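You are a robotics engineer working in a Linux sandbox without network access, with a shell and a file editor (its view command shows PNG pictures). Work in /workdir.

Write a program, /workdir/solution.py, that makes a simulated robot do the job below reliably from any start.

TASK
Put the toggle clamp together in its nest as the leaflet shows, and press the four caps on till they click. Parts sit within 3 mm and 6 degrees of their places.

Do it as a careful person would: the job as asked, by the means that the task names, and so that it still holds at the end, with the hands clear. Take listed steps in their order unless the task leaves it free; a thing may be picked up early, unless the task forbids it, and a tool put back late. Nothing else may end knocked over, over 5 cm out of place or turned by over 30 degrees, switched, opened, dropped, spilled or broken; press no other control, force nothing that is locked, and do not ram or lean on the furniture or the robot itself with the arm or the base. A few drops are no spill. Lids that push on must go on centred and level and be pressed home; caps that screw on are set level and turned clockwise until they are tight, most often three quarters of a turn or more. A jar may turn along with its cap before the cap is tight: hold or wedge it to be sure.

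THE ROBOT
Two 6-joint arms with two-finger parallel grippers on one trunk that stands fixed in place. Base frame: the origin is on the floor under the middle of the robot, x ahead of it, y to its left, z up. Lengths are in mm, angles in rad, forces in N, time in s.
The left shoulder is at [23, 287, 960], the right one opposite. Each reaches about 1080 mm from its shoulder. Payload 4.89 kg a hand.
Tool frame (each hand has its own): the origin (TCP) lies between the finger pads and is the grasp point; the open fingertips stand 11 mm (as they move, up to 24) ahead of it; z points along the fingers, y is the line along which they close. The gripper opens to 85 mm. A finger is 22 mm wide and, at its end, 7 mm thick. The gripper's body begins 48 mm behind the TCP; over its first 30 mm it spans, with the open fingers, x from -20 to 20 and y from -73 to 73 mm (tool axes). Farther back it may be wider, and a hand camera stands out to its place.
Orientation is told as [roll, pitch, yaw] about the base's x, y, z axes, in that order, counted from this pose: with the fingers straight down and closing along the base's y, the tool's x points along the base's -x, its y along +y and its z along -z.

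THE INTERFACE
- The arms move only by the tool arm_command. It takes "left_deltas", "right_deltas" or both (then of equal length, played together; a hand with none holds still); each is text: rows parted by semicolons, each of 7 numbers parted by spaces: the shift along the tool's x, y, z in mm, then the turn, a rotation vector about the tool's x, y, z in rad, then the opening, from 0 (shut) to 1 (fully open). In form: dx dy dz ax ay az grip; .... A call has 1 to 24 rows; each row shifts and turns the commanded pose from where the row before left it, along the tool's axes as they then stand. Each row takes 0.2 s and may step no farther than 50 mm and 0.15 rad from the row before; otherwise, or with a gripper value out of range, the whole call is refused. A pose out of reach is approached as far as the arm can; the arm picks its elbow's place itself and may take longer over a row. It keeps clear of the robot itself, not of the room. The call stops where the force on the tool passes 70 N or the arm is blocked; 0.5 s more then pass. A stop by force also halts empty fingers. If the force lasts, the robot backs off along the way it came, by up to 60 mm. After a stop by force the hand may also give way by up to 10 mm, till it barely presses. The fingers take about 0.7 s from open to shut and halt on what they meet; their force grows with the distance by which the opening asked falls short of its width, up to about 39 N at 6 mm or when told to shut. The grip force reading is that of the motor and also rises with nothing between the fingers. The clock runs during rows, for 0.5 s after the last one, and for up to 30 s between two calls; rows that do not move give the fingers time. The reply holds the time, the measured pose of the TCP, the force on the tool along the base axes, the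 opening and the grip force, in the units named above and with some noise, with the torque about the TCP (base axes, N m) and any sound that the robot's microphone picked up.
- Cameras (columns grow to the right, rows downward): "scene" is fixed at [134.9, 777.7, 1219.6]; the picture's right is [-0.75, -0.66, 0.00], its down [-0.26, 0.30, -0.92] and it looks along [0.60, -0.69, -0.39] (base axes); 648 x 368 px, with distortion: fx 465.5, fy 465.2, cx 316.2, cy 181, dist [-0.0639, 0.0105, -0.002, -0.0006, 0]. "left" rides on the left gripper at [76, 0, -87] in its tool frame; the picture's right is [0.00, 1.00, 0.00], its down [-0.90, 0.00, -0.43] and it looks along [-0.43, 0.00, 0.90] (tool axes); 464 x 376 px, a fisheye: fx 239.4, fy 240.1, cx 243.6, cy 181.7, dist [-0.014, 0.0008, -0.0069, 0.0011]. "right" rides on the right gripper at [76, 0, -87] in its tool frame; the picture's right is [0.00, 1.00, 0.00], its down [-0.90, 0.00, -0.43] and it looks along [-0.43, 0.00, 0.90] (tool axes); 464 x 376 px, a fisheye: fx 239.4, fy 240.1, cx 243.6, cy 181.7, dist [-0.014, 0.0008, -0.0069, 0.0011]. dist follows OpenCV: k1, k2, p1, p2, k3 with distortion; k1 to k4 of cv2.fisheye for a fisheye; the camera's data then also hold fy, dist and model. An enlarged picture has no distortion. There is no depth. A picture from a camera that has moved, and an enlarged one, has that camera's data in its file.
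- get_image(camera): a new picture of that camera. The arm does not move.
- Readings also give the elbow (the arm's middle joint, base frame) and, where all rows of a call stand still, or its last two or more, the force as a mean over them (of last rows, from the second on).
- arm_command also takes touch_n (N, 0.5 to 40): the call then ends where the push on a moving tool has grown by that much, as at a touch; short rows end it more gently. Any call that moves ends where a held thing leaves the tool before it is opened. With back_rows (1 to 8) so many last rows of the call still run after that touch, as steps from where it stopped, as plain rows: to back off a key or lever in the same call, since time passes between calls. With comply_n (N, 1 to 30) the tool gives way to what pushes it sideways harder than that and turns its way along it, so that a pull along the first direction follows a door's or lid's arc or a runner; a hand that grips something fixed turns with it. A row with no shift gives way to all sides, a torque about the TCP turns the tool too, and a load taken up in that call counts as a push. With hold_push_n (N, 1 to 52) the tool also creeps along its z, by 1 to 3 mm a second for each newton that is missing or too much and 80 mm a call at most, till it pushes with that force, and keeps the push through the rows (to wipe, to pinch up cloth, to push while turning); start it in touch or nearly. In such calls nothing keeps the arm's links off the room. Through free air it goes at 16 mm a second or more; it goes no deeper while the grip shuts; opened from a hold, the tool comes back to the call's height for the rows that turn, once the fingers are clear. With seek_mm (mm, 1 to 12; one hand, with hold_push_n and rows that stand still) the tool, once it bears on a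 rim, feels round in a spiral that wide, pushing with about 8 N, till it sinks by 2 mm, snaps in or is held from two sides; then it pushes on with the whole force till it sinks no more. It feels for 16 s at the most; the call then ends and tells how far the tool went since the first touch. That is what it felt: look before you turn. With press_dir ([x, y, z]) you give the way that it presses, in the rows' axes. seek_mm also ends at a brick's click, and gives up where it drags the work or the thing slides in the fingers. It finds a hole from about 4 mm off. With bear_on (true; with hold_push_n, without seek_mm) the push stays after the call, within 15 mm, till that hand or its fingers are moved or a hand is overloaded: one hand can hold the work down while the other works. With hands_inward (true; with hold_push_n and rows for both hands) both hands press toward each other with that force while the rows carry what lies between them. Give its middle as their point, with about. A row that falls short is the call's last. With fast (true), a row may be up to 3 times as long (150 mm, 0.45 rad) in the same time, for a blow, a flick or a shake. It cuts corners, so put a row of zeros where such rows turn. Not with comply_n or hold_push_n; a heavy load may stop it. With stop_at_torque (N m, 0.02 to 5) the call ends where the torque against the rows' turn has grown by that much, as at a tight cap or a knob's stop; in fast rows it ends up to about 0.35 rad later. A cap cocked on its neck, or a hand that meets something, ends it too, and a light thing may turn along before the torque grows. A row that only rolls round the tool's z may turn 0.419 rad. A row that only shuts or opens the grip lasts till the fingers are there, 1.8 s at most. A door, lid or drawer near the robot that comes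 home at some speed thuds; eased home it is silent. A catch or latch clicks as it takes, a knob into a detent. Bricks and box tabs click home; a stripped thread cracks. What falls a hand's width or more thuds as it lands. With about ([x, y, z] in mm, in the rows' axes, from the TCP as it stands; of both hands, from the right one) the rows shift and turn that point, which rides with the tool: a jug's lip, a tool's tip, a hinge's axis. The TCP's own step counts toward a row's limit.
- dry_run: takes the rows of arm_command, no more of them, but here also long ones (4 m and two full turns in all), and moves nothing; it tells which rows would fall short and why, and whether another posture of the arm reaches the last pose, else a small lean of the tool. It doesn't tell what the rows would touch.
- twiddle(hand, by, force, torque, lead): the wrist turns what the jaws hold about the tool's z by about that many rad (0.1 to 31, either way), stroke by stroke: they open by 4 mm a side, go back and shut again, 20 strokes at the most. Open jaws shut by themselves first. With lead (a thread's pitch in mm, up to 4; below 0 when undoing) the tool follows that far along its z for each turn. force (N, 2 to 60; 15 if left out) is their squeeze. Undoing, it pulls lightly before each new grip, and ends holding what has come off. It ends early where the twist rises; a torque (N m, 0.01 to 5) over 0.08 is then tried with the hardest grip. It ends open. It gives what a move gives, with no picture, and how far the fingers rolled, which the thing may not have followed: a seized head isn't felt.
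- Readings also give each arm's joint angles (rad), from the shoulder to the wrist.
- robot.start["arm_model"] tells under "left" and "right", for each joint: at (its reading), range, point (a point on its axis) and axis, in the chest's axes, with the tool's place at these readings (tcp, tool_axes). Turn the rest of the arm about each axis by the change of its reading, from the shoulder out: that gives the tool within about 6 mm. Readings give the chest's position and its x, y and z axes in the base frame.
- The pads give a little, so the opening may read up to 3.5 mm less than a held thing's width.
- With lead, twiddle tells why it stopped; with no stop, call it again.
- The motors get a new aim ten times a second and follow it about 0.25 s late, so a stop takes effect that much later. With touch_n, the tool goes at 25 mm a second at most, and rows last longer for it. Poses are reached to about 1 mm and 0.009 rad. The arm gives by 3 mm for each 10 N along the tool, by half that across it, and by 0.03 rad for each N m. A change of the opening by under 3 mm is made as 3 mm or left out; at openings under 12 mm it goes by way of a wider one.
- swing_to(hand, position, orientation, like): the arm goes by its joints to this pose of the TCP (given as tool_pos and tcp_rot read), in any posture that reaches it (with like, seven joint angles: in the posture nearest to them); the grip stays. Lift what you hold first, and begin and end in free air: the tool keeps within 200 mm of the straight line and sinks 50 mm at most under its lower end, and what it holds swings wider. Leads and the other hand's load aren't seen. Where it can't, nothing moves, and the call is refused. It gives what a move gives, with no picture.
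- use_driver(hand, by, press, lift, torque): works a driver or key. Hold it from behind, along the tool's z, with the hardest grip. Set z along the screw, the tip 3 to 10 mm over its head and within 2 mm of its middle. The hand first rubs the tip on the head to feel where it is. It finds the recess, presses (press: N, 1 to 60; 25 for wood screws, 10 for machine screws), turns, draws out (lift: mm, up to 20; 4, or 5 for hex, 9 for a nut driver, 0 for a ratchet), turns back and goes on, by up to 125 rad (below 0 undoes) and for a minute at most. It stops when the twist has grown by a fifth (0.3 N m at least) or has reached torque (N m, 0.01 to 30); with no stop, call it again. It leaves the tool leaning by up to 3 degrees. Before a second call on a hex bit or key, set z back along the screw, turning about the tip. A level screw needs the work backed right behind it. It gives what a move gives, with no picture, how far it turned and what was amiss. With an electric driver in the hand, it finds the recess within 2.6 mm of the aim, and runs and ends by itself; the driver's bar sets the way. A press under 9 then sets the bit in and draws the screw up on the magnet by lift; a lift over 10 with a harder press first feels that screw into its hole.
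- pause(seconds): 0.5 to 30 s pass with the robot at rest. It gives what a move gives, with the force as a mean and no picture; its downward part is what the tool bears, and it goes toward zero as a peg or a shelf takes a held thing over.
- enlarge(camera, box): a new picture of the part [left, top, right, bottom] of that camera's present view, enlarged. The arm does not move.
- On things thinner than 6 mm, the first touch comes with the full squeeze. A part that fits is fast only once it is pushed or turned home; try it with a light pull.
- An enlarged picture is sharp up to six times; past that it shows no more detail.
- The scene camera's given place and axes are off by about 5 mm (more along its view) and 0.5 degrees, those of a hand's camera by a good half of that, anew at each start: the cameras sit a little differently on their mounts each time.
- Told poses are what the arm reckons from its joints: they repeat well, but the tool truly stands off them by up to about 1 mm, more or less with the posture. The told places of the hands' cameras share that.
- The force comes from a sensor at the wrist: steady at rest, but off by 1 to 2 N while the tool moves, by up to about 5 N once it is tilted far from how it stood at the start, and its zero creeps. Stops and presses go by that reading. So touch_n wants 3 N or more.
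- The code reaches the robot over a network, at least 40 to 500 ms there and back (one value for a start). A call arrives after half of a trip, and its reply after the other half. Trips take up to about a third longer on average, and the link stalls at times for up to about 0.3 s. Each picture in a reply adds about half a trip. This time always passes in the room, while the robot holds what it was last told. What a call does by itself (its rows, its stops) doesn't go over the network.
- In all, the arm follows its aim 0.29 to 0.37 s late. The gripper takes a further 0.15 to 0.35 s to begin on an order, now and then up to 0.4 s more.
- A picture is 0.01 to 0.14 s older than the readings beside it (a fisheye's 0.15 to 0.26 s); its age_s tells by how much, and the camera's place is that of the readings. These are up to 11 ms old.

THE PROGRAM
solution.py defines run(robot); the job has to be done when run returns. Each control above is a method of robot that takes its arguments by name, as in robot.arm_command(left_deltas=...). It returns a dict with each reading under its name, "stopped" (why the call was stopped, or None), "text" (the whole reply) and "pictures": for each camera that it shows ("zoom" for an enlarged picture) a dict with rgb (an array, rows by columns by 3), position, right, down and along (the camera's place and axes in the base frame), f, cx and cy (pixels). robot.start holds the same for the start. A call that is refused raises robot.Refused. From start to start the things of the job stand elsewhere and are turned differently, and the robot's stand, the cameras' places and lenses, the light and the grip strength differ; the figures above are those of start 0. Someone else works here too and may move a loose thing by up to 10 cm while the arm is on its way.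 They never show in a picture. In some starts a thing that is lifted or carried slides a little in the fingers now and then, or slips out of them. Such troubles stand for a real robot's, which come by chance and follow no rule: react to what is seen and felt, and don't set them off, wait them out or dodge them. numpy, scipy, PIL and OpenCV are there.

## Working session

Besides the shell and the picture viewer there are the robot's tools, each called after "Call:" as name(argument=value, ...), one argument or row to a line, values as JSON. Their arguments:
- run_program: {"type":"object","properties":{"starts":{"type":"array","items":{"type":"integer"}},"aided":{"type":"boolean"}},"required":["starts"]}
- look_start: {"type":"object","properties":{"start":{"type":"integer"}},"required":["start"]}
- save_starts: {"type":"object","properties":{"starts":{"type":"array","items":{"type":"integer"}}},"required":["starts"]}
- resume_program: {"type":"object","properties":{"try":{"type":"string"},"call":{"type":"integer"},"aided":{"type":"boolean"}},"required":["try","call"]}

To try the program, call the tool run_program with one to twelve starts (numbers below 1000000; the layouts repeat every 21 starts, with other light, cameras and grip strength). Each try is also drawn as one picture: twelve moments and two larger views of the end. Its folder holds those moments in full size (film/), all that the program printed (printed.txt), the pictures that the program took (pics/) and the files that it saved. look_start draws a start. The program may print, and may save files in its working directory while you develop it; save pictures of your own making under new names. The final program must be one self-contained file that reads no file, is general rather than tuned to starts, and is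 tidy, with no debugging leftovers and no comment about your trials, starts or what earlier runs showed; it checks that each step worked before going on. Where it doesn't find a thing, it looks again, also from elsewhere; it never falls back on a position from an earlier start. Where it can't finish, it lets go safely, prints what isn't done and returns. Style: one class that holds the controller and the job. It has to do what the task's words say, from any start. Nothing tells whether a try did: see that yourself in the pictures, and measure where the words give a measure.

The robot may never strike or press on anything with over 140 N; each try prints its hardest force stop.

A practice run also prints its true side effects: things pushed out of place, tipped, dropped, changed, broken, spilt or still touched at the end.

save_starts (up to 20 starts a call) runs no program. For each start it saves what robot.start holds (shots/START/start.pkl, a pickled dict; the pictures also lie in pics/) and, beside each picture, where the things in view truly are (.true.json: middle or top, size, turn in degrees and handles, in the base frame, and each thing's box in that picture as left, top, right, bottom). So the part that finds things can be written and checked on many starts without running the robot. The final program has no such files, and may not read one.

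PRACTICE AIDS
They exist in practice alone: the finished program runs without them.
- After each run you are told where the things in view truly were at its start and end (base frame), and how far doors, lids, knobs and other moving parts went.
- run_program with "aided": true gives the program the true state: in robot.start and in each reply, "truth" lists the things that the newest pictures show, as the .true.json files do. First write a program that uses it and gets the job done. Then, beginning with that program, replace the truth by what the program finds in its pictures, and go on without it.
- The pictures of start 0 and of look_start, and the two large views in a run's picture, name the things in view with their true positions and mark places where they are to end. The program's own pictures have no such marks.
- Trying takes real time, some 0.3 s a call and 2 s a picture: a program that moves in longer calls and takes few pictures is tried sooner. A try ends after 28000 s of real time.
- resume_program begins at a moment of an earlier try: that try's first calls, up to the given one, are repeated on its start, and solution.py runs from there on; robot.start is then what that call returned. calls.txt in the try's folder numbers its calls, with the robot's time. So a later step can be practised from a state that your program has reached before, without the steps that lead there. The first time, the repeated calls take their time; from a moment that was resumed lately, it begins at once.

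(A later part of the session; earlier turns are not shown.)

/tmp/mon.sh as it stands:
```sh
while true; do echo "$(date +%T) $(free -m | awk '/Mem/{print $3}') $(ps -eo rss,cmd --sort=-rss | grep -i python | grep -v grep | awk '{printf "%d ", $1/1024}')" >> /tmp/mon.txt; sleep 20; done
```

Call:
run_program(
  starts=[123,125,105,106,107,109,110,111,112,113],
  aided=true,
)

```text
start 123: the program ran to its end; ended at 1945 s after 803 calls; force stops 0; side effects: none; picture: runs/017_start123/film.png
truly, at the start (base frame, mm): pivot pin middle [614.0, -405.0, 758.0], turned -151.0 degrees; pivot pin middle [881.0, -179.0, 758.0], turned 137.0 degrees; pivot pin middle [838.0, 76.0, 766.0], turned 110.0 degrees; pivot pin middle [948.0, -105.0, 758.0], turned 96.0 degrees; lower base cheek middle [816.0, 492.0, 758.0], turned -161.0 degrees; toggle link middle [913.0, -367.0, 760.0], turned -98.0 degrees; bronze bush middle [686.0, -158.0, 746.0], turned -67.0 degrees; upper base cheek middle [867.0, 315.0, 773.0], turned -83.0 degrees; toggle link middle [905.0, -418.0, 760.0], turned -98.0 degrees; bronze bush middle [713.0, -219.0, 746.0], turned -86.0 degrees; clamp arm middle [656.0, 115.0, 746.0], turned -155.0 degrees; clamp handle middle [662.0, -331.0, 749.0], turned -165.0 degrees; clamp spindle middle [642.0, 335.0, 748.0], turned 8.0 degrees; push cap middle [644.0, -151.0, 746.0], turned 1.0 degrees; push cap middle [696.0, 20.0, 746.0], turned -175.0 degrees; push cap middle [917.0, -296.0, 754.0], turned -103.0 degrees
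truly, at the end (base frame, mm): pivot pin middle [853.0, -30.0, 779.0], turned -124.0 degrees; pivot pin middle [788.0, 20.0, 779.0], turned 102.0 degrees; pivot pin middle [821.0, 21.0, 779.0], turned 101.0 degrees; lower base cheek middle [819.0, -5.0, 762.0], turned -90.0 degrees; toggle link middle [839.0, 20.0, 770.0], turned -91.0 degrees; bronze bush middle [788.0, 20.0, 778.0], turned -58.0 degrees; upper base cheek middle [867.0, 315.0, 773.0], turned -83.0 degrees; toggle link middle [839.0, 20.0, 786.0], turned -90.0 degrees; bronze bush middle [853.0, -30.0, 778.0], turned -87.0 degrees; clamp arm middle [854.0, -46.0, 778.0], turned -90.0 degrees; clamp handle middle [804.0, 81.0, 778.0], turned -90.0 degrees; clamp spindle middle [642.0, 335.0, 748.0], turned 8.0 degrees; push cap middle [644.0, -151.0, 746.0], turned 1.0 degrees; push cap middle [696.0, 20.0, 746.0], turned -175.0 degrees; push cap middle [917.0, -296.0, 754.0], turned -103.0 degrees; push cap middle [804.0, -170.0, 746.0], turned 157.0 degrees
Trouble: no link is to be seen.
Trouble: no link is to be seen.
Trouble: no link is to be seen.
Not done: fit the link, fit the upper cheek, fit the cap, fit the cap, fit the cap, fit the cap, fit the spindle.

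start 125: the program ran to its end; ended at 1058 s after 444 calls; force stops 0; side effects: none; picture: runs/017_start125/film.png
truly, at the start (base frame, mm): pivot pin middle [788.0, -418.0, 766.0], turned -56.0 degrees; pivot pin middle [893.0, -325.0, 766.0], turned -34.0 degrees; pivot pin middle [890.0, -250.0, 758.0], turned 178.0 degrees; pivot pin middle [830.0, -246.0, 758.0], turned -111.0 degrees; lower base cheek middle [909.0, 376.0, 758.0], turned -100.0 degrees; toggle link middle [902.0, -418.0, 760.0], turned -91.0 degrees; bronze bush middle [839.0, -419.0, 754.0], turned 165.0 degrees; upper base cheek middle [888.0, 257.0, 773.0], turned -100.0 degrees; toggle link middle [900.0, -470.0, 760.0], turned -91.0 degrees; clamp arm middle [680.0, 84.0, 746.0], turned 48.0 degrees; clamp handle middle [705.0, -298.0, 749.0], turned 98.0 degrees; clamp spindle middle [774.0, 226.0, 748.0], turned 10.0 degrees; push cap middle [612.0, -301.0, 746.0], turned 174.0 degrees; push cap middle [903.0, -193.0, 748.0], turned 74.0 degrees; push cap middle [647.0, -51.0, 746.0], turned 79.0 degrees; push cap middle [793.0, -493.0, 754.0], turned -54.0 degrees
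truly, at the end (base frame, mm): pivot pin middle [854.0, -80.0, 779.0], turned -33.0 degrees; pivot pin middle [856.0, -30.0, 779.0], turned 9.0 degrees; pivot pin middle [788.0, -30.0, 779.0], turned -97.0 degrees; lower base cheek middle [819.0, -55.0, 762.0], turned -90.0 degrees; toggle link middle [838.0, -30.0, 770.0], turned -91.0 degrees; bronze bush middle [788.0, -30.0, 778.0], turned -168.0 degrees; upper base cheek middle [819.0, -55.0, 794.0], turned -90.0 degrees; toggle link middle [838.0, -30.0, 786.0], turned -91.0 degrees; clamp arm middle [854.0, -96.0, 778.0], turned -90.0 degrees; clamp handle middle [805.0, 31.0, 778.0], turned -90.0 degrees; clamp spindle middle [824.0, -160.0, 778.0], turned -90.0 degrees; push cap middle [856.0, -30.0, 795.0], turned -177.0 degrees; push cap middle [821.0, -29.0, 795.0], turned -137.0 degrees; push cap middle [788.0, -30.0, 795.0], turned 67.0 degrees; push cap middle [854.0, -80.0, 795.0], turned 26.0 degrees
The clamp is assembled and its four caps have clicked.

start 105: the program ran to its end; ended at 1533 s after 543 calls; force stops 0; side effects: none; picture: runs/017_start105/film.png
truly, at the start (base frame, mm): pivot pin middle [855.0, -235.0, 766.0], turned -61.0 degrees; pivot pin middle [980.0, -284.0, 758.0], turned -113.0 degrees; pivot pin middle [818.0, -292.0, 766.0], turned -51.0 degrees; pivot pin middle [628.0, -10.0, 758.0], turned 136.0 degrees; lower base cheek middle [765.0, 451.0, 742.0], turned 77.0 degrees; toggle link middle [894.0, -340.0, 760.0], turned -91.0 degrees; bronze bush middle [612.0, -211.0, 746.0], turned 164.0 degrees; upper base cheek middle [915.0, 306.0, 773.0], turned -86.0 degrees; toggle link middle [893.0, -392.0, 760.0], turned -91.0 degrees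; bronze bush middle [816.0, -354.0, 754.0], turned -177.0 degrees; clamp arm middle [685.0, 431.0, 746.0], turned 7.0 degrees; clamp handle middle [658.0, -457.0, 749.0], turned -110.0 degrees; clamp spindle middle [658.0, 247.0, 748.0], turned 17.0 degrees; push cap middle [693.0, -327.0, 746.0], turned 83.0 degrees; push cap middle [607.0, -55.0, 746.0], turned 178.0 degrees; push cap middle [629.0, -250.0, 746.0], turned -113.0 degrees
truly, at the end (base frame, mm): pivot pin middle [821.0, 21.0, 779.0], turned -58.0 degrees; pivot pin middle [854.0, -30.0, 779.0], turned -118.0 degrees; pivot pin middle [856.0, 20.0, 779.0], turned -34.0 degrees; pivot pin middle [788.0, 20.0, 779.0], turned 134.0 degrees; lower base cheek middle [819.0, -5.0, 762.0], turned -90.0 degrees; toggle link middle [838.0, 21.0, 770.0], turned -92.0 degrees; bronze bush middle [788.0, 20.0, 778.0], turned -173.0 degrees; upper base cheek middle [891.0, 79.0, 757.0], turned -101.0 degrees; toggle link middle [839.0, 20.0, 786.0], turned -92.0 degrees; bronze bush middle [854.0, -29.0, 778.0], turned -155.0 degrees; clamp arm middle [854.0, -46.0, 778.0], turned -90.0 degrees; clamp handle middle [805.0, 82.0, 778.0], turned -90.0 degrees; clamp spindle middle [658.0, 247.0, 748.0], turned 17.0 degrees; push cap middle [663.0, -355.0, 746.0], turned 82.0 degrees; push cap middle [607.0, -55.0, 746.0], turned 178.0 degrees; push cap middle [629.0, -250.0, 746.0], turned -113.0 degrees
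Trouble: the right arm did not get through (stopped in row 1 (right hand): the held thing left the tool; the commanded pose is now the measured one).
Trouble: there is no way to fit the upper cheek.
Trouble: there is no way to fit the upper cheek.
Not done: fit the upper cheek, fit the cap, fit the cap, fit the cap, fit the cap, fit the spindle.

start 106: the program ran to its end; ended at 1416 s after 534 calls; force stops 0; side effects: none; picture: runs/017_start106/film.png
truly, at the start (base frame, mm): pivot pin middle [606.0, -95.0, 758.0], turned -101.0 degrees; pivot pin middle [627.0, -168.0, 758.0], turned 123.0 degrees; pivot pin middle [826.0, -80.0, 766.0], turned -98.0 degrees; pivot pin middle [843.0, -212.0, 766.0], turned 140.0 degrees; lower base cheek middle [909.0, 394.0, 757.0], turned 140.0 degrees; toggle link middle [881.0, -316.0, 760.0], turned -95.0 degrees; bronze bush middle [601.0, -52.0, 746.0], turned 27.0 degrees; upper base cheek middle [864.0, 254.0, 773.0], turned -97.0 degrees; toggle link middle [877.0, -368.0, 760.0], turned -95.0 degrees; bronze bush middle [826.0, -8.0, 754.0], turned -129.0 degrees; clamp arm middle [680.0, 119.0, 746.0], turned 94.0 degrees; clamp handle middle [689.0, -289.0, 749.0], turned -90.0 degrees; clamp spindle middle [705.0, 321.0, 748.0], turned -25.0 degrees; push cap middle [964.0, -32.0, 746.0], turned -5.0 degrees; push cap middle [699.0, -30.0, 746.0], turned -177.0 degrees; push cap middle [1003.0, -245.0, 746.0], turned -151.0 degrees
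truly, at the end (base frame, mm): pivot pin middle [856.0, 20.0, 779.0], turned -92.0 degrees; pivot pin middle [854.0, -30.0, 779.0], turned 123.0 degrees; pivot pin middle [788.0, 20.0, 779.0], turned -79.0 degrees; pivot pin middle [821.0, 21.0, 779.0], turned 146.0 degrees; lower base cheek middle [819.0, -5.0, 762.0], turned -90.0 degrees; toggle link middle [838.0, 21.0, 770.0], turned -91.0 degrees; bronze bush middle [853.0, -29.0, 778.0], turned 21.0 degrees; upper base cheek middle [864.0, 254.0, 773.0], turned -97.0 degrees; toggle link middle [875.0, -26.0, 750.0], turned -161.0 degrees; bronze bush middle [788.0, 20.0, 778.0], turned -84.0 degrees; clamp arm middle [854.0, -46.0, 778.0], turned -90.0 degrees; clamp handle middle [805.0, 81.0, 778.0], turned -91.0 degrees; clamp spindle middle [705.0, 321.0, 748.0], turned -25.0 degrees; push cap middle [964.0, -32.0, 746.0], turned -5.0 degrees; push cap middle [699.0, -30.0, 746.0], turned -177.0 degrees; push cap middle [1003.0, -245.0, 746.0], turned -151.0 degrees
Trouble: there is no way to fit the link.
Trouble: there is no way to fit the link.
Trouble: there is no way to fit the link.
Not done: fit the link, fit the upper cheek, fit the cap, fit the cap, fit the cap, fit the cap, fit the spindle.

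start 107: the program ran to its end; ended at 1379 s after 553 calls; force stops 0; side effects: none; picture: runs/017_start107/film.png
truly, at the start (base frame, mm): pivot pin middle [932.0, -46.0, 758.0], turned -173.0 degrees; pivot pin middle [821.0, -440.0, 758.0], turned 91.0 degrees; pivot pin middle [660.0, -406.0, 758.0], turned -35.0 degrees; pivot pin middle [925.0, -103.0, 758.0], turned -76.0 degrees; lower base cheek middle [774.0, 300.0, 742.0], turned 4.0 degrees; toggle link middle [893.0, -328.0, 760.0], turned -90.0 degrees; bronze bush middle [743.0, -218.0, 747.0], turned 89.0 degrees; upper base cheek middle [890.0, 281.0, 773.0], turned -88.0 degrees; toggle link middle [893.0, -380.0, 760.0], turned -90.0 degrees; bronze bush middle [842.0, -170.0, 746.0], turned -70.0 degrees; clamp arm middle [610.0, 295.0, 746.0], turned 106.0 degrees; clamp handle middle [662.0, -19.0, 749.0], turned -158.0 degrees; clamp spindle middle [688.0, 359.0, 748.0], turned -6.0 degrees; push cap middle [659.0, -140.0, 746.0], turned 128.0 degrees; push cap middle [993.0, -283.0, 746.0], turned -101.0 degrees; push cap middle [701.0, -121.0, 746.0], turned 75.0 degrees
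truly, at the end (base frame, mm): pivot pin middle [788.0, 20.0, 779.0], turned -168.0 degrees; pivot pin middle [856.0, 20.0, 779.0], turned 170.0 degrees; pivot pin middle [854.0, -30.0, 779.0], turned -13.0 degrees; lower base cheek middle [819.0, -5.0, 762.0], turned -90.0 degrees; toggle link middle [839.0, 21.0, 770.0], turned -91.0 degrees; bronze bush middle [855.0, -30.0, 778.0], turned 18.0 degrees; upper base cheek middle [819.0, -5.0, 794.0], turned -90.0 degrees; toggle link middle [839.0, 21.0, 786.0], turned -92.0 degrees; bronze bush middle [788.0, 20.0, 778.0], turned -61.0 degrees; clamp arm middle [856.0, -46.0, 778.0], turned -90.0 degrees; clamp handle middle [805.0, 81.0, 778.0], turned -89.0 degrees; clamp spindle middle [826.0, -110.0, 778.0], turned 90.0 degrees; push cap middle [856.0, 20.0, 795.0], turned 142.0 degrees; push cap middle [854.0, -30.0, 795.0], turned -89.0 degrees; push cap middle [788.0, 20.0, 795.0], turned 99.0 degrees; push cap middle [821.0, 21.0, 795.0], turned -50.0 degrees
The clamp is assembled and its four caps have clicked.

start 109: the program ran to its end; ended at 1433 s after 586 calls; force stops 0; side effects: none; picture: runs/017_start109/film.png
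truly, at the start (base frame, mm): pivot pin middle [854.0, -64.0, 766.0], turned -157.0 degrees; pivot pin middle [732.0, -61.0, 758.0], turned -157.0 degrees; pivot pin middle [1046.0, -437.0, 758.0], turned -10.0 degrees; pivot pin middle [864.0, -373.0, 766.0], turned 12.0 degrees; lower base cheek middle [827.0, 490.0, 758.0], turned 83.0 degrees; toggle link middle [943.0, -328.0, 760.0], turned -90.0 degrees; bronze bush middle [883.0, 43.0, 754.0], turned -12.0 degrees; upper base cheek middle [916.0, 328.0, 773.0], turned -79.0 degrees; toggle link middle [943.0, -380.0, 760.0], turned -90.0 degrees; bronze bush middle [742.0, -117.0, 746.0], turned -82.0 degrees; clamp arm middle [742.0, 91.0, 746.0], turned 76.0 degrees; clamp handle middle [752.0, -323.0, 749.0], turned -94.0 degrees; clamp spindle middle [782.0, 246.0, 748.0], turned 17.0 degrees; push cap middle [962.0, -18.0, 746.0], turned 87.0 degrees; push cap middle [976.0, -449.0, 746.0], turned 27.0 degrees; push cap middle [713.0, -167.0, 746.0], turned 56.0 degrees
truly, at the end (base frame, mm): pivot pin middle [838.0, 20.0, 779.0], turned -147.0 degrees; pivot pin middle [871.0, 21.0, 779.0], turned -147.0 degrees; pivot pin middle [904.0, -30.0, 779.0], turned 28.0 degrees; pivot pin middle [906.0, 20.0, 779.0], turned 36.0 degrees; lower base cheek middle [869.0, -5.0, 762.0], turned -90.0 degrees; toggle link middle [888.0, 20.0, 770.0], turned -92.0 degrees; bronze bush middle [838.0, 21.0, 778.0], turned 52.0 degrees; upper base cheek middle [869.0, -5.0, 794.0], turned -91.0 degrees; toggle link middle [888.0, 20.0, 786.0], turned -92.0 degrees; bronze bush middle [904.0, -30.0, 778.0], turned -87.0 degrees; clamp arm middle [904.0, -47.0, 778.0], turned -90.0 degrees; clamp handle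 middle [856.0, 82.0, 778.0], turned -91.0 degrees; clamp spindle middle [874.0, -111.0, 778.0], turned -90.0 degrees; push cap middle [838.0, 20.0, 795.0], turned 79.0 degrees; push cap middle [904.0, -30.0, 795.0], turned 92.0 degrees; push cap middle [906.0, 20.0, 795.0], turned 57.0 degrees
The clamp is assembled and its four caps have clicked.

start 110: the program ran to its end; ended at 1034 s after 472 calls; force stops 0; side effects: none; picture: runs/017_start110/film.png
truly, at the start (base frame, mm): pivot pin middle [508.0, -718.0, 758.0], turned -140.0 degrees; pivot pin middle [458.0, -582.0, 758.0], turned -117.0 degrees; pivot pin middle [237.0, -868.0, 758.0], turned -135.0 degrees; pivot pin middle [455.0, -427.0, 758.0], turned 20.0 degrees; lower base cheek middle [631.0, -371.0, 742.0], turned -176.0 degrees; toggle link middle [407.0, -830.0, 760.0], turned -128.0 degrees; bronze bush middle [562.0, -431.0, 746.0], turned -88.0 degrees; upper base cheek middle [854.0, -407.0, 773.0], turned -137.0 degrees; toggle link middle [375.0, -871.0, 760.0], turned -128.0 degrees; bronze bush middle [597.0, -535.0, 754.0], turned 10.0 degrees; clamp arm middle [904.0, -151.0, 746.0], turned 160.0 degrees; clamp handle middle [315.0, -588.0, 749.0], turned -151.0 degrees; clamp spindle middle [840.0, -256.0, 748.0], turned -39.0 degrees; push cap middle [510.0, -436.0, 746.0], turned -87.0 degrees; push cap middle [475.0, -491.0, 746.0], turned -165.0 degrees; push cap middle [491.0, -667.0, 746.0], turned -86.0 degrees
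truly, at the end (base frame, mm): pivot pin middle [656.0, -556.0, 779.0], turned -123.0 degrees; pivot pin middle [607.0, -507.0, 779.0], turned -102.0 degrees; pivot pin middle [631.0, -530.0, 779.0], turned 11.0 degrees; lower base cheek middle [612.0, -547.0, 762.0], turned -135.0 degrees; toggle link middle [644.0, -543.0, 770.0], turned -137.0 degrees; bronze bush middle [608.0, -507.0, 778.0], turned -97.0 degrees; upper base cheek middle [612.0, -547.0, 794.0], turned -135.0 degrees; toggle link middle [643.0, -543.0, 786.0], turned -136.0 degrees; bronze bush middle [619.0, -590.0, 778.0], turned 70.0 degrees; clamp arm middle [608.0, -602.0, 778.0], turned -135.0 degrees; clamp handle middle [663.0, -476.0, 778.0], turned -136.0 degrees; clamp spindle middle [543.0, -628.0, 778.0], turned -135.0 degrees; push cap middle [607.0, -507.0, 795.0], turned -105.0 degrees; push cap middle [656.0, -556.0, 795.0], turned -158.0 degrees; push cap middle [619.0, -590.0, 795.0], turned -70.0 degrees; push cap middle [631.0, -530.0, 795.0], turned 143.0 degrees
The clamp is assembled and its four caps have clicked.

start 111: the program ran to its end; ended at 1546 s after 587 calls; force stops 0; side effects: none; picture: runs/017_start111/film.png
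truly, at the start (base frame, mm): pivot pin middle [684.0, -123.0, 758.0], turned -92.0 degrees; pivot pin middle [820.0, -174.0, 766.0], turned 57.0 degrees; pivot pin middle [604.0, -344.0, 758.0], turned -2.0 degrees; pivot pin middle [977.0, -560.0, 758.0], turned 40.0 degrees; lower base cheek middle [969.0, 325.0, 743.0], turned -147.0 degrees; toggle link middle [893.0, -428.0, 760.0], turned -90.0 degrees; bronze bush middle [979.0, -97.0, 746.0], turned 19.0 degrees; upper base cheek middle [897.0, 193.0, 773.0], turned -81.0 degrees; toggle link middle [893.0, -480.0, 760.0], turned -90.0 degrees; clamp arm middle [757.0, 199.0, 746.0], turned 116.0 degrees; clamp handle middle [692.0, -366.0, 749.0], turned -76.0 degrees; clamp spindle middle [659.0, 167.0, 748.0], turned -17.0 degrees; push cap middle [671.0, -200.0, 746.0], turned 82.0 degrees; push cap middle [604.0, -124.0, 746.0], turned -140.0 degrees; push cap middle [884.0, -536.0, 746.0], turned -4.0 degrees; push cap middle [612.0, -237.0, 746.0], turned 45.0 degrees
truly, at the end (base frame, mm): pivot pin middle [821.0, -79.0, 779.0], turned -102.0 degrees; pivot pin middle [788.0, -80.0, 779.0], turned 68.0 degrees; pivot pin middle [856.0, -80.0, 779.0], turned 9.0 degrees; pivot pin middle [854.0, -130.0, 779.0], turned 105.0 degrees; lower base cheek middle [819.0, -105.0, 762.0], turned -90.0 degrees; toggle link middle [839.0, -80.0, 770.0], turned -92.0 degrees; bronze bush middle [854.0, -130.0, 778.0], turned 21.0 degrees; upper base cheek middle [819.0, -105.0, 794.0], turned -90.0 degrees; toggle link middle [839.0, -80.0, 786.0], turned -92.0 degrees; clamp arm middle [854.0, -147.0, 778.0], turned -91.0 degrees; clamp handle middle [806.0, -19.0, 778.0], turned -91.0 degrees;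 clamp spindle middle [825.0, -211.0, 778.0], turned -90.0 degrees; push cap middle [788.0, -80.0, 795.0], turned -97.0 degrees; push cap middle [821.0, -79.0, 795.0], turned -142.0 degrees; push cap middle [854.0, -130.0, 795.0], turned 67.0 degrees; push cap middle [856.0, -80.0, 795.0], turned 47.0 degrees
The clamp is assembled and its four caps have clicked.

start 112: the program ran to its end; ended at 1400 s after 586 calls; force stops 0; side effects: none; picture: runs/017_start112/film.png
truly, at the start (base frame, mm): pivot pin middle [677.0, -220.0, 758.0], turned 47.0 degrees; pivot pin middle [603.0, -28.0, 758.0], turned -28.0 degrees; pivot pin middle [708.0, -136.0, 758.0], turned 172.0 degrees; pivot pin middle [878.0, -323.0, 766.0], turned -165.0 degrees; lower base cheek middle [881.0, 404.0, 759.0], turned 129.0 degrees; toggle link middle [899.0, -360.0, 760.0], turned -87.0 degrees; bronze bush middle [806.0, -12.0, 754.0], turned 76.0 degrees; upper base cheek middle [893.0, 260.0, 773.0], turned -81.0 degrees; toggle link middle [902.0, -412.0, 760.0], turned -87.0 degrees; bronze bush middle [684.0, -1.0, 746.0], turned 125.0 degrees; clamp arm middle [751.0, 255.0, 746.0], turned 90.0 degrees; clamp handle middle [665.0, -391.0, 749.0], turned 83.0 degrees; clamp spindle middle [676.0, 149.0, 748.0], turned 24.0 degrees; push cap middle [1001.0, -411.0, 746.0], turned 122.0 degrees; push cap middle [670.0, -36.0, 746.0], turned -165.0 degrees; push cap middle [706.0, -562.0, 746.0], turned -3.0 degrees
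truly, at the end (base frame, mm): pivot pin middle [856.0, -30.0, 779.0], turned 54.0 degrees; pivot pin middle [821.0, -29.0, 779.0], turned -14.0 degrees; pivot pin middle [788.0, -30.0, 779.0], turned 174.0 degrees; pivot pin middle [854.0, -80.0, 779.0], turned -147.0 degrees; lower base cheek middle [819.0, -55.0, 762.0], turned -90.0 degrees; toggle link middle [839.0, -30.0, 770.0], turned -92.0 degrees; upper base cheek middle [819.0, -55.0, 794.0], turned -90.0 degrees; toggle link middle [839.0, -30.0, 786.0], turned -92.0 degrees; bronze bush middle [789.0, -30.0, 778.0], turned 115.0 degrees; clamp arm middle [855.0, -97.0, 778.0], turned -90.0 degrees; clamp handle middle [805.0, 32.0, 778.0], turned -90.0 degrees; clamp spindle middle [827.0, -161.0, 778.0], turned 89.0 degrees; push cap middle [856.0, -30.0, 795.0], turned 139.0 degrees; push cap middle [788.0, -30.0, 795.0], turned 175.0 degrees; push cap middle [821.0, -29.0, 795.0], turned 176.0 degrees; push cap middle [854.0, -80.0, 795.0], turned 83.0 degrees
The clamp is assembled and its four caps have clicked.

start 113: the program ran to its end; ended at 960 s after 396 calls; force stops 0; side effects: none; picture: runs/017_start113/film.png
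truly, at the start (base frame, mm): pivot pin middle [599.0, -275.0, 758.0], turned 16.0 degrees; pivot pin middle [840.0, -549.0, 758.0], turned 148.0 degrees; pivot pin middle [662.0, -296.0, 758.0], turned -152.0 degrees; pivot pin middle [600.0, -112.0, 758.0], turned 176.0 degrees; lower base cheek middle [680.0, 143.0, 742.0], turned -2.0 degrees; toggle link middle [874.0, -398.0, 760.0], turned -91.0 degrees; upper base cheek middle [883.0, 243.0, 773.0], turned -95.0 degrees; toggle link middle [873.0, -450.0, 760.0], turned -91.0 degrees; bronze bush middle [791.0, -371.0, 754.0], turned 135.0 degrees; clamp arm middle [779.0, 276.0, 746.0], turned -83.0 degrees; clamp handle middle [640.0, -437.0, 749.0], turned -91.0 degrees; clamp spindle middle [641.0, 273.0, 748.0], turned -19.0 degrees; push cap middle [692.0, -4.0, 746.0], turned -25.0 degrees; push cap middle [936.0, -218.0, 746.0], turned 104.0 degrees; push cap middle [692.0, -245.0, 746.0], turned -126.0 degrees; push cap middle [840.0, -97.0, 754.0], turned 139.0 degrees
truly, at the end (base frame, mm): pivot pin middle [856.0, -30.0, 779.0], turned 33.0 degrees; pivot pin middle [854.0, -80.0, 779.0], turned -133.0 degrees; pivot pin middle [821.0, -29.0, 779.0], turned -124.0 degrees; pivot pin middle [788.0, -30.0, 779.0], turned -168.0 degrees; lower base cheek middle [819.0, -55.0, 762.0], turned -90.0 degrees; toggle link middle [838.0, -30.0, 770.0], turned -91.0 degrees; upper base cheek middle [883.0, 243.0, 773.0], turned -95.0 degrees; toggle link middle [871.0, -493.0, 742.0], turned -85.0 degrees; bronze bush middle [787.0, -30.0, 778.0], turned 110.0 degrees; clamp arm middle [854.0, -96.0, 778.0], turned -90.0 degrees; clamp handle middle [805.0, 31.0, 778.0], turned -91.0 degrees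; clamp spindle middle [641.0, 273.0, 748.0], turned -19.0 degrees; push cap middle [692.0, -4.0, 746.0], turned -25.0 degrees; push cap middle [936.0, -218.0, 746.0], turned 104.0 degrees; push cap middle [692.0, -245.0, 746.0], turned -126.0 degrees; push cap middle [662.0, -75.0, 746.0], turned 94.0 degrees
Trouble: there is no way to fit the link.
Trouble: there is no way to fit the link.
Trouble: there is no way to fit the link.
Not done: fit the link, fit the upper cheek, fit the cap, fit the cap, fit the cap, fit the cap, fit the spindle.
```

```bash
cd /workdir; ls; ls dev src; wc -l src/*.py; ps aux | grep -E "mon.sh|python" | head
```

```text
__pycache__
dev
pics
runs
shots
solution.py
src
start0
dev:
base.py
build.sh
calL.npy
calR.npy
collect.py
drop.py
evalplan.py
evalsurvey.py
ex1.py
ex2.py
full.py
harness.py
lg
lib.py
lst.py
meas.py
mont.py
plan_map.py
raw.py
res.py
show.py
sub.py

src:
10_head.py
20_vision.py
30_motion.py
40_looking.py
50_finding.py
60_planning.py
70_job.py
90_run.py
   492 src/10_head.py
   310 src/20_vision.py
   134 src/30_motion.py
   191 src/40_looking.py
   309 src/50_finding.py
   123 src/60_planning.py
   306 src/70_job.py
     4 src/90_run.py
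  1869 total
agent     7591  0.0  0.1   5392  4232 ?        S    09:02   0:02 bash /tmp/mon.sh
agent    31448  0.0  0.0   4324  2656 ?        S    20:30   0:00 grep -E mon.sh|python
```

```bash
cd /workdir; for s in 123 105 106 113; do echo "=== $s"; W=200 dev/lg 017_start$s | grep -E "INJECTED|LOST|FALLEN|FAILED|NOT SEATED|TROUBLE|not done|Not done" | head -40; done
```

```text
=== 123
147 INJECTED DROP lower cheek 25 0.0
147 LOST lower cheek [18. -1. 110.] 0.0
158 FALLEN lower cheek near [25. 31. 0.] (array([-18.5, 50.8, 45.9]), array([0.18, 0.65, 0.74]), '0.85 0.89 1.36')
164 FALLEN pin near [20. 30. 25.] (array([-0.7, -2.7, 32.9]), array([0.23, 0.07, 0.97]), '0.86 0.67 1.19')
164 FALLEN pin near [20. 30. 25.] None
193 FALLEN pin near [38. -120. -4.] None
199 FALLEN pin near [20. 30. 25.] (array([0.1, -4.6, 33.5]), array([-0.13, 0.24, 0.96]), '0.95 0.58 1.25')
199 FALLEN pin near [20. 30. 25.] (array([0.1, 37.4, 32.9]), array([-0.15, -0.32, 0.93]), '0.91 0.63 1.24')
199 FALLEN pin near [20. 30. 25.] (array([0. , 67.2, 31.9]), array([0., -0., 1.]), '0.95 0.58 1.21')
344 INJECTED DROP handle 30 0.0
344 LOST handle [-0. 7. 109.] 0.0
356 FALLEN handle near [-62. 16. 0.] (array([-33.7, 82.4, 25.6]), array([0.19, -0.06, -0.98]), '0.80 0.74 1.24')
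385 FALLEN handle near [86. -137. 68.] (array([129.1, -100.6, 20.4]), array([-0.03, -1. , 0.]), '0.80 0.80 1.27')
390 PINPOINT FAILED [-0.3 -0.1 -5.7] [0.6 -3.2 0.1] 0.9 z 33.3
390 REACH FAILED [1.8 -0.2 12.]
391 PICK FAILED 28.4
445 LOST link [-1. 46. 75.] 0.0
445 INSERT FAILED [-0.4 0.9 13.4] [0.3, 0.5, 0.3]
456 FALLEN link near [-1. 51. 0.] None
469 FALLEN upper cheek near [-230. 56. 17.] None
469 FALLEN link near [-230. 56. 17.] None
511 FALLEN link near [-245. 98. 3.] None
521 FALLEN link near [28. 59. 6.] None
576 FALLEN upper cheek near [-399. 34. 0.] None
576 FALLEN link near [-399. 34. 0.] None
576 TROUBLE ['Traceback (most recent call last):\n File "solution.py", line 1852, in attempt\n task()\n ~~~~^^\n File "solution.py", line 1816, in assemble\n mishaps = 0 if self.fit_part(name, self.ar
632 FALLEN link near [45. 52. 0.] None
663 FALLEN link near [-33. 51. -0.] None
687 TROUBLE ['Traceback (most recent call last):\n File "solution.py", line 1852, in attempt\n task()\n ~~~~^^\n File "solution.py", line 1816, in assemble\n mishaps = 0 if self.fit_part(name, self.ar
746 FALLEN link near [248. 302. -1.] None
756 FALLEN link near [44. 53. -0.] None
802 TROUBLE ['Traceback (most recent call last):\n File "solution.py", line 1852, in attempt\n task()\n ~~~~^^\n File "solution.py", line 1816, in assemble\n mishaps = 0 if self.fit_part(name, self.ar
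=== 105
148 INJECTED TUMBLE lower cheek 0.55 0.0
148 LOST lower cheek [-417. 2. 116.] 0.0
249 INJECTED TUMBLE handle 1.1 0.0
249 LOST handle [476. -112. 128.] 0.0
259 FALLEN handle near [487. -106. 0.] (array([486.3, -81.4, 0.7]), array([0.01, -0.01, -1.]), '0.82 0.74 1.26')
286 FALLEN handle near [49. -124. 60.] None
320 FALLEN handle near [386. 11. 0.] None
320 FALLEN link near [386. 11. 0.] None
321 TROUBLE [' 1435, in look_for\n self.find_lost()\n ~~~~~~~~~~~~~~^^\n File "solution.py", line 1404, in find_lost\n self.review([self.overlook(place)])\n ~~~~~~~~~~~~~^^^^^^^\n File "solution.py", 
358 LOST handle [420. -30. 109.] 0.0
358 PICK FAILED 0.0
408 INJECTED TUMBLE arm 1.1 0.0
408 LOST arm [-412. -100. 126.] 0.0
418 FALLEN arm near [-431. -102. 0.] (array([-467.9, -112.4, -0.9]), array([0. , -0.03, -1.]), '0.91 0.78 1.38')
495 INJECTED DROP upper cheek 60 0.0
495 LOST upper cheek [31. -17. 109.] 0.0
506 FALLEN upper cheek near [25. 30. 0.] None
514 TROUBLE ['Traceback (most recent call last):\n File "solution.py", line 1852, in attempt\n task()\n ~~~~^^\n File "solution.py", line 1816, in assemble\n mishaps = 0 if self.fit_part(name, self.ar
542 TROUBLE ['Traceback (most recent call last):\n File "solution.py", line 1852, in attempt\n task()\n ~~~~^^\n File "solution.py", line 1816, in assemble\n mishaps = 0 if self.fit_part(name, self.ar
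=== 106
168 INJECTED DROP lower cheek 50 0.0
168 LOST lower cheek [17. -1. 111.] 0.0
179 FALLEN lower cheek near [24. 31. 0.] None
185 FALLEN lower cheek near [20. 30. 25.] None
197 FALLEN lower cheek near [-259. -99. -1.] None
235 FALLEN lower cheek near [-234. 82. 20.] None
251 FALLEN lower cheek near [-83. -80. -2.] (array([-72.9, -126.8, 13.9]), array([0.01, -0.01, -1.]), '0.82 0.90 1.35')
398 INJECTED TUMBLE arm -1.1 0.0
398 LOST arm [-102. -108. 126.] 0.0
435 INJECTED DROP link 40 0.0
435 LOST link [-0. 49. 107.] 0.0
446 FALLEN link near [-0. 51. 0.] None
459 FALLEN upper cheek near [-185. 36. 21.] None
459 FALLEN link near [-185. 36. 21.] None
485 TROUBLE ['Traceback (most recent call last):\n File "solution.py", line 1852, in attempt\n task()\n ~~~~^^\n File "solution.py", line 1816, in assemble\n mishaps = 0 if self.fit_part(name, self.ar
508 TROUBLE ['Traceback (most recent call last):\n File "solution.py", line 1852, in attempt\n task()\n ~~~~^^\n File "solution.py", line 1816, in assemble\n mishaps = 0 if self.fit_part(name, self.ar
533 TROUBLE ['Traceback (most recent call last):\n File "solution.py", line 1852, in attempt\n task()\n ~~~~^^\n File "solution.py", line 1816, in assemble\n mishaps = 0 if self.fit_part(name, self.ar
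=== 113
209 INJECTED DROP bush 30 0.0
209 LOST bush [0. 1. 109.] 0.0
283 INJECTED TUMBLE arm 1.1 0.0
283 LOST arm [-313. -7. 129.] 0.0
293 FALLEN upper cheek near [-310. 14. 0.] None
341 INJECTED TUMBLE link 1.1 0.0
341 LOST link [418. 91. 127.] 0.0
345 TROUBLE ['Traceback (most recent call last):\n File "solution.py", line 1852, in attempt\n task()\n ~~~~^^\n File "solution.py", line 1816, in assemble\n mishaps = 0 if self.fit_part(name, self.ar
370 TROUBLE ['Traceback (most recent call last):\n File "solution.py", line 1852, in attempt\n task()\n ~~~~^^\n File "solution.py", line 1816, in assemble\n mishaps = 0 if self.fit_part(name, self.ar
395 TROUBLE ['Traceback (most recent call last):\n File "solution.py", line 1852, in attempt\n task()\n ~~~~^^\n File "solution.py", line 1816, in assemble\n mishaps = 0 if self.fit_part(name, self.ar
```

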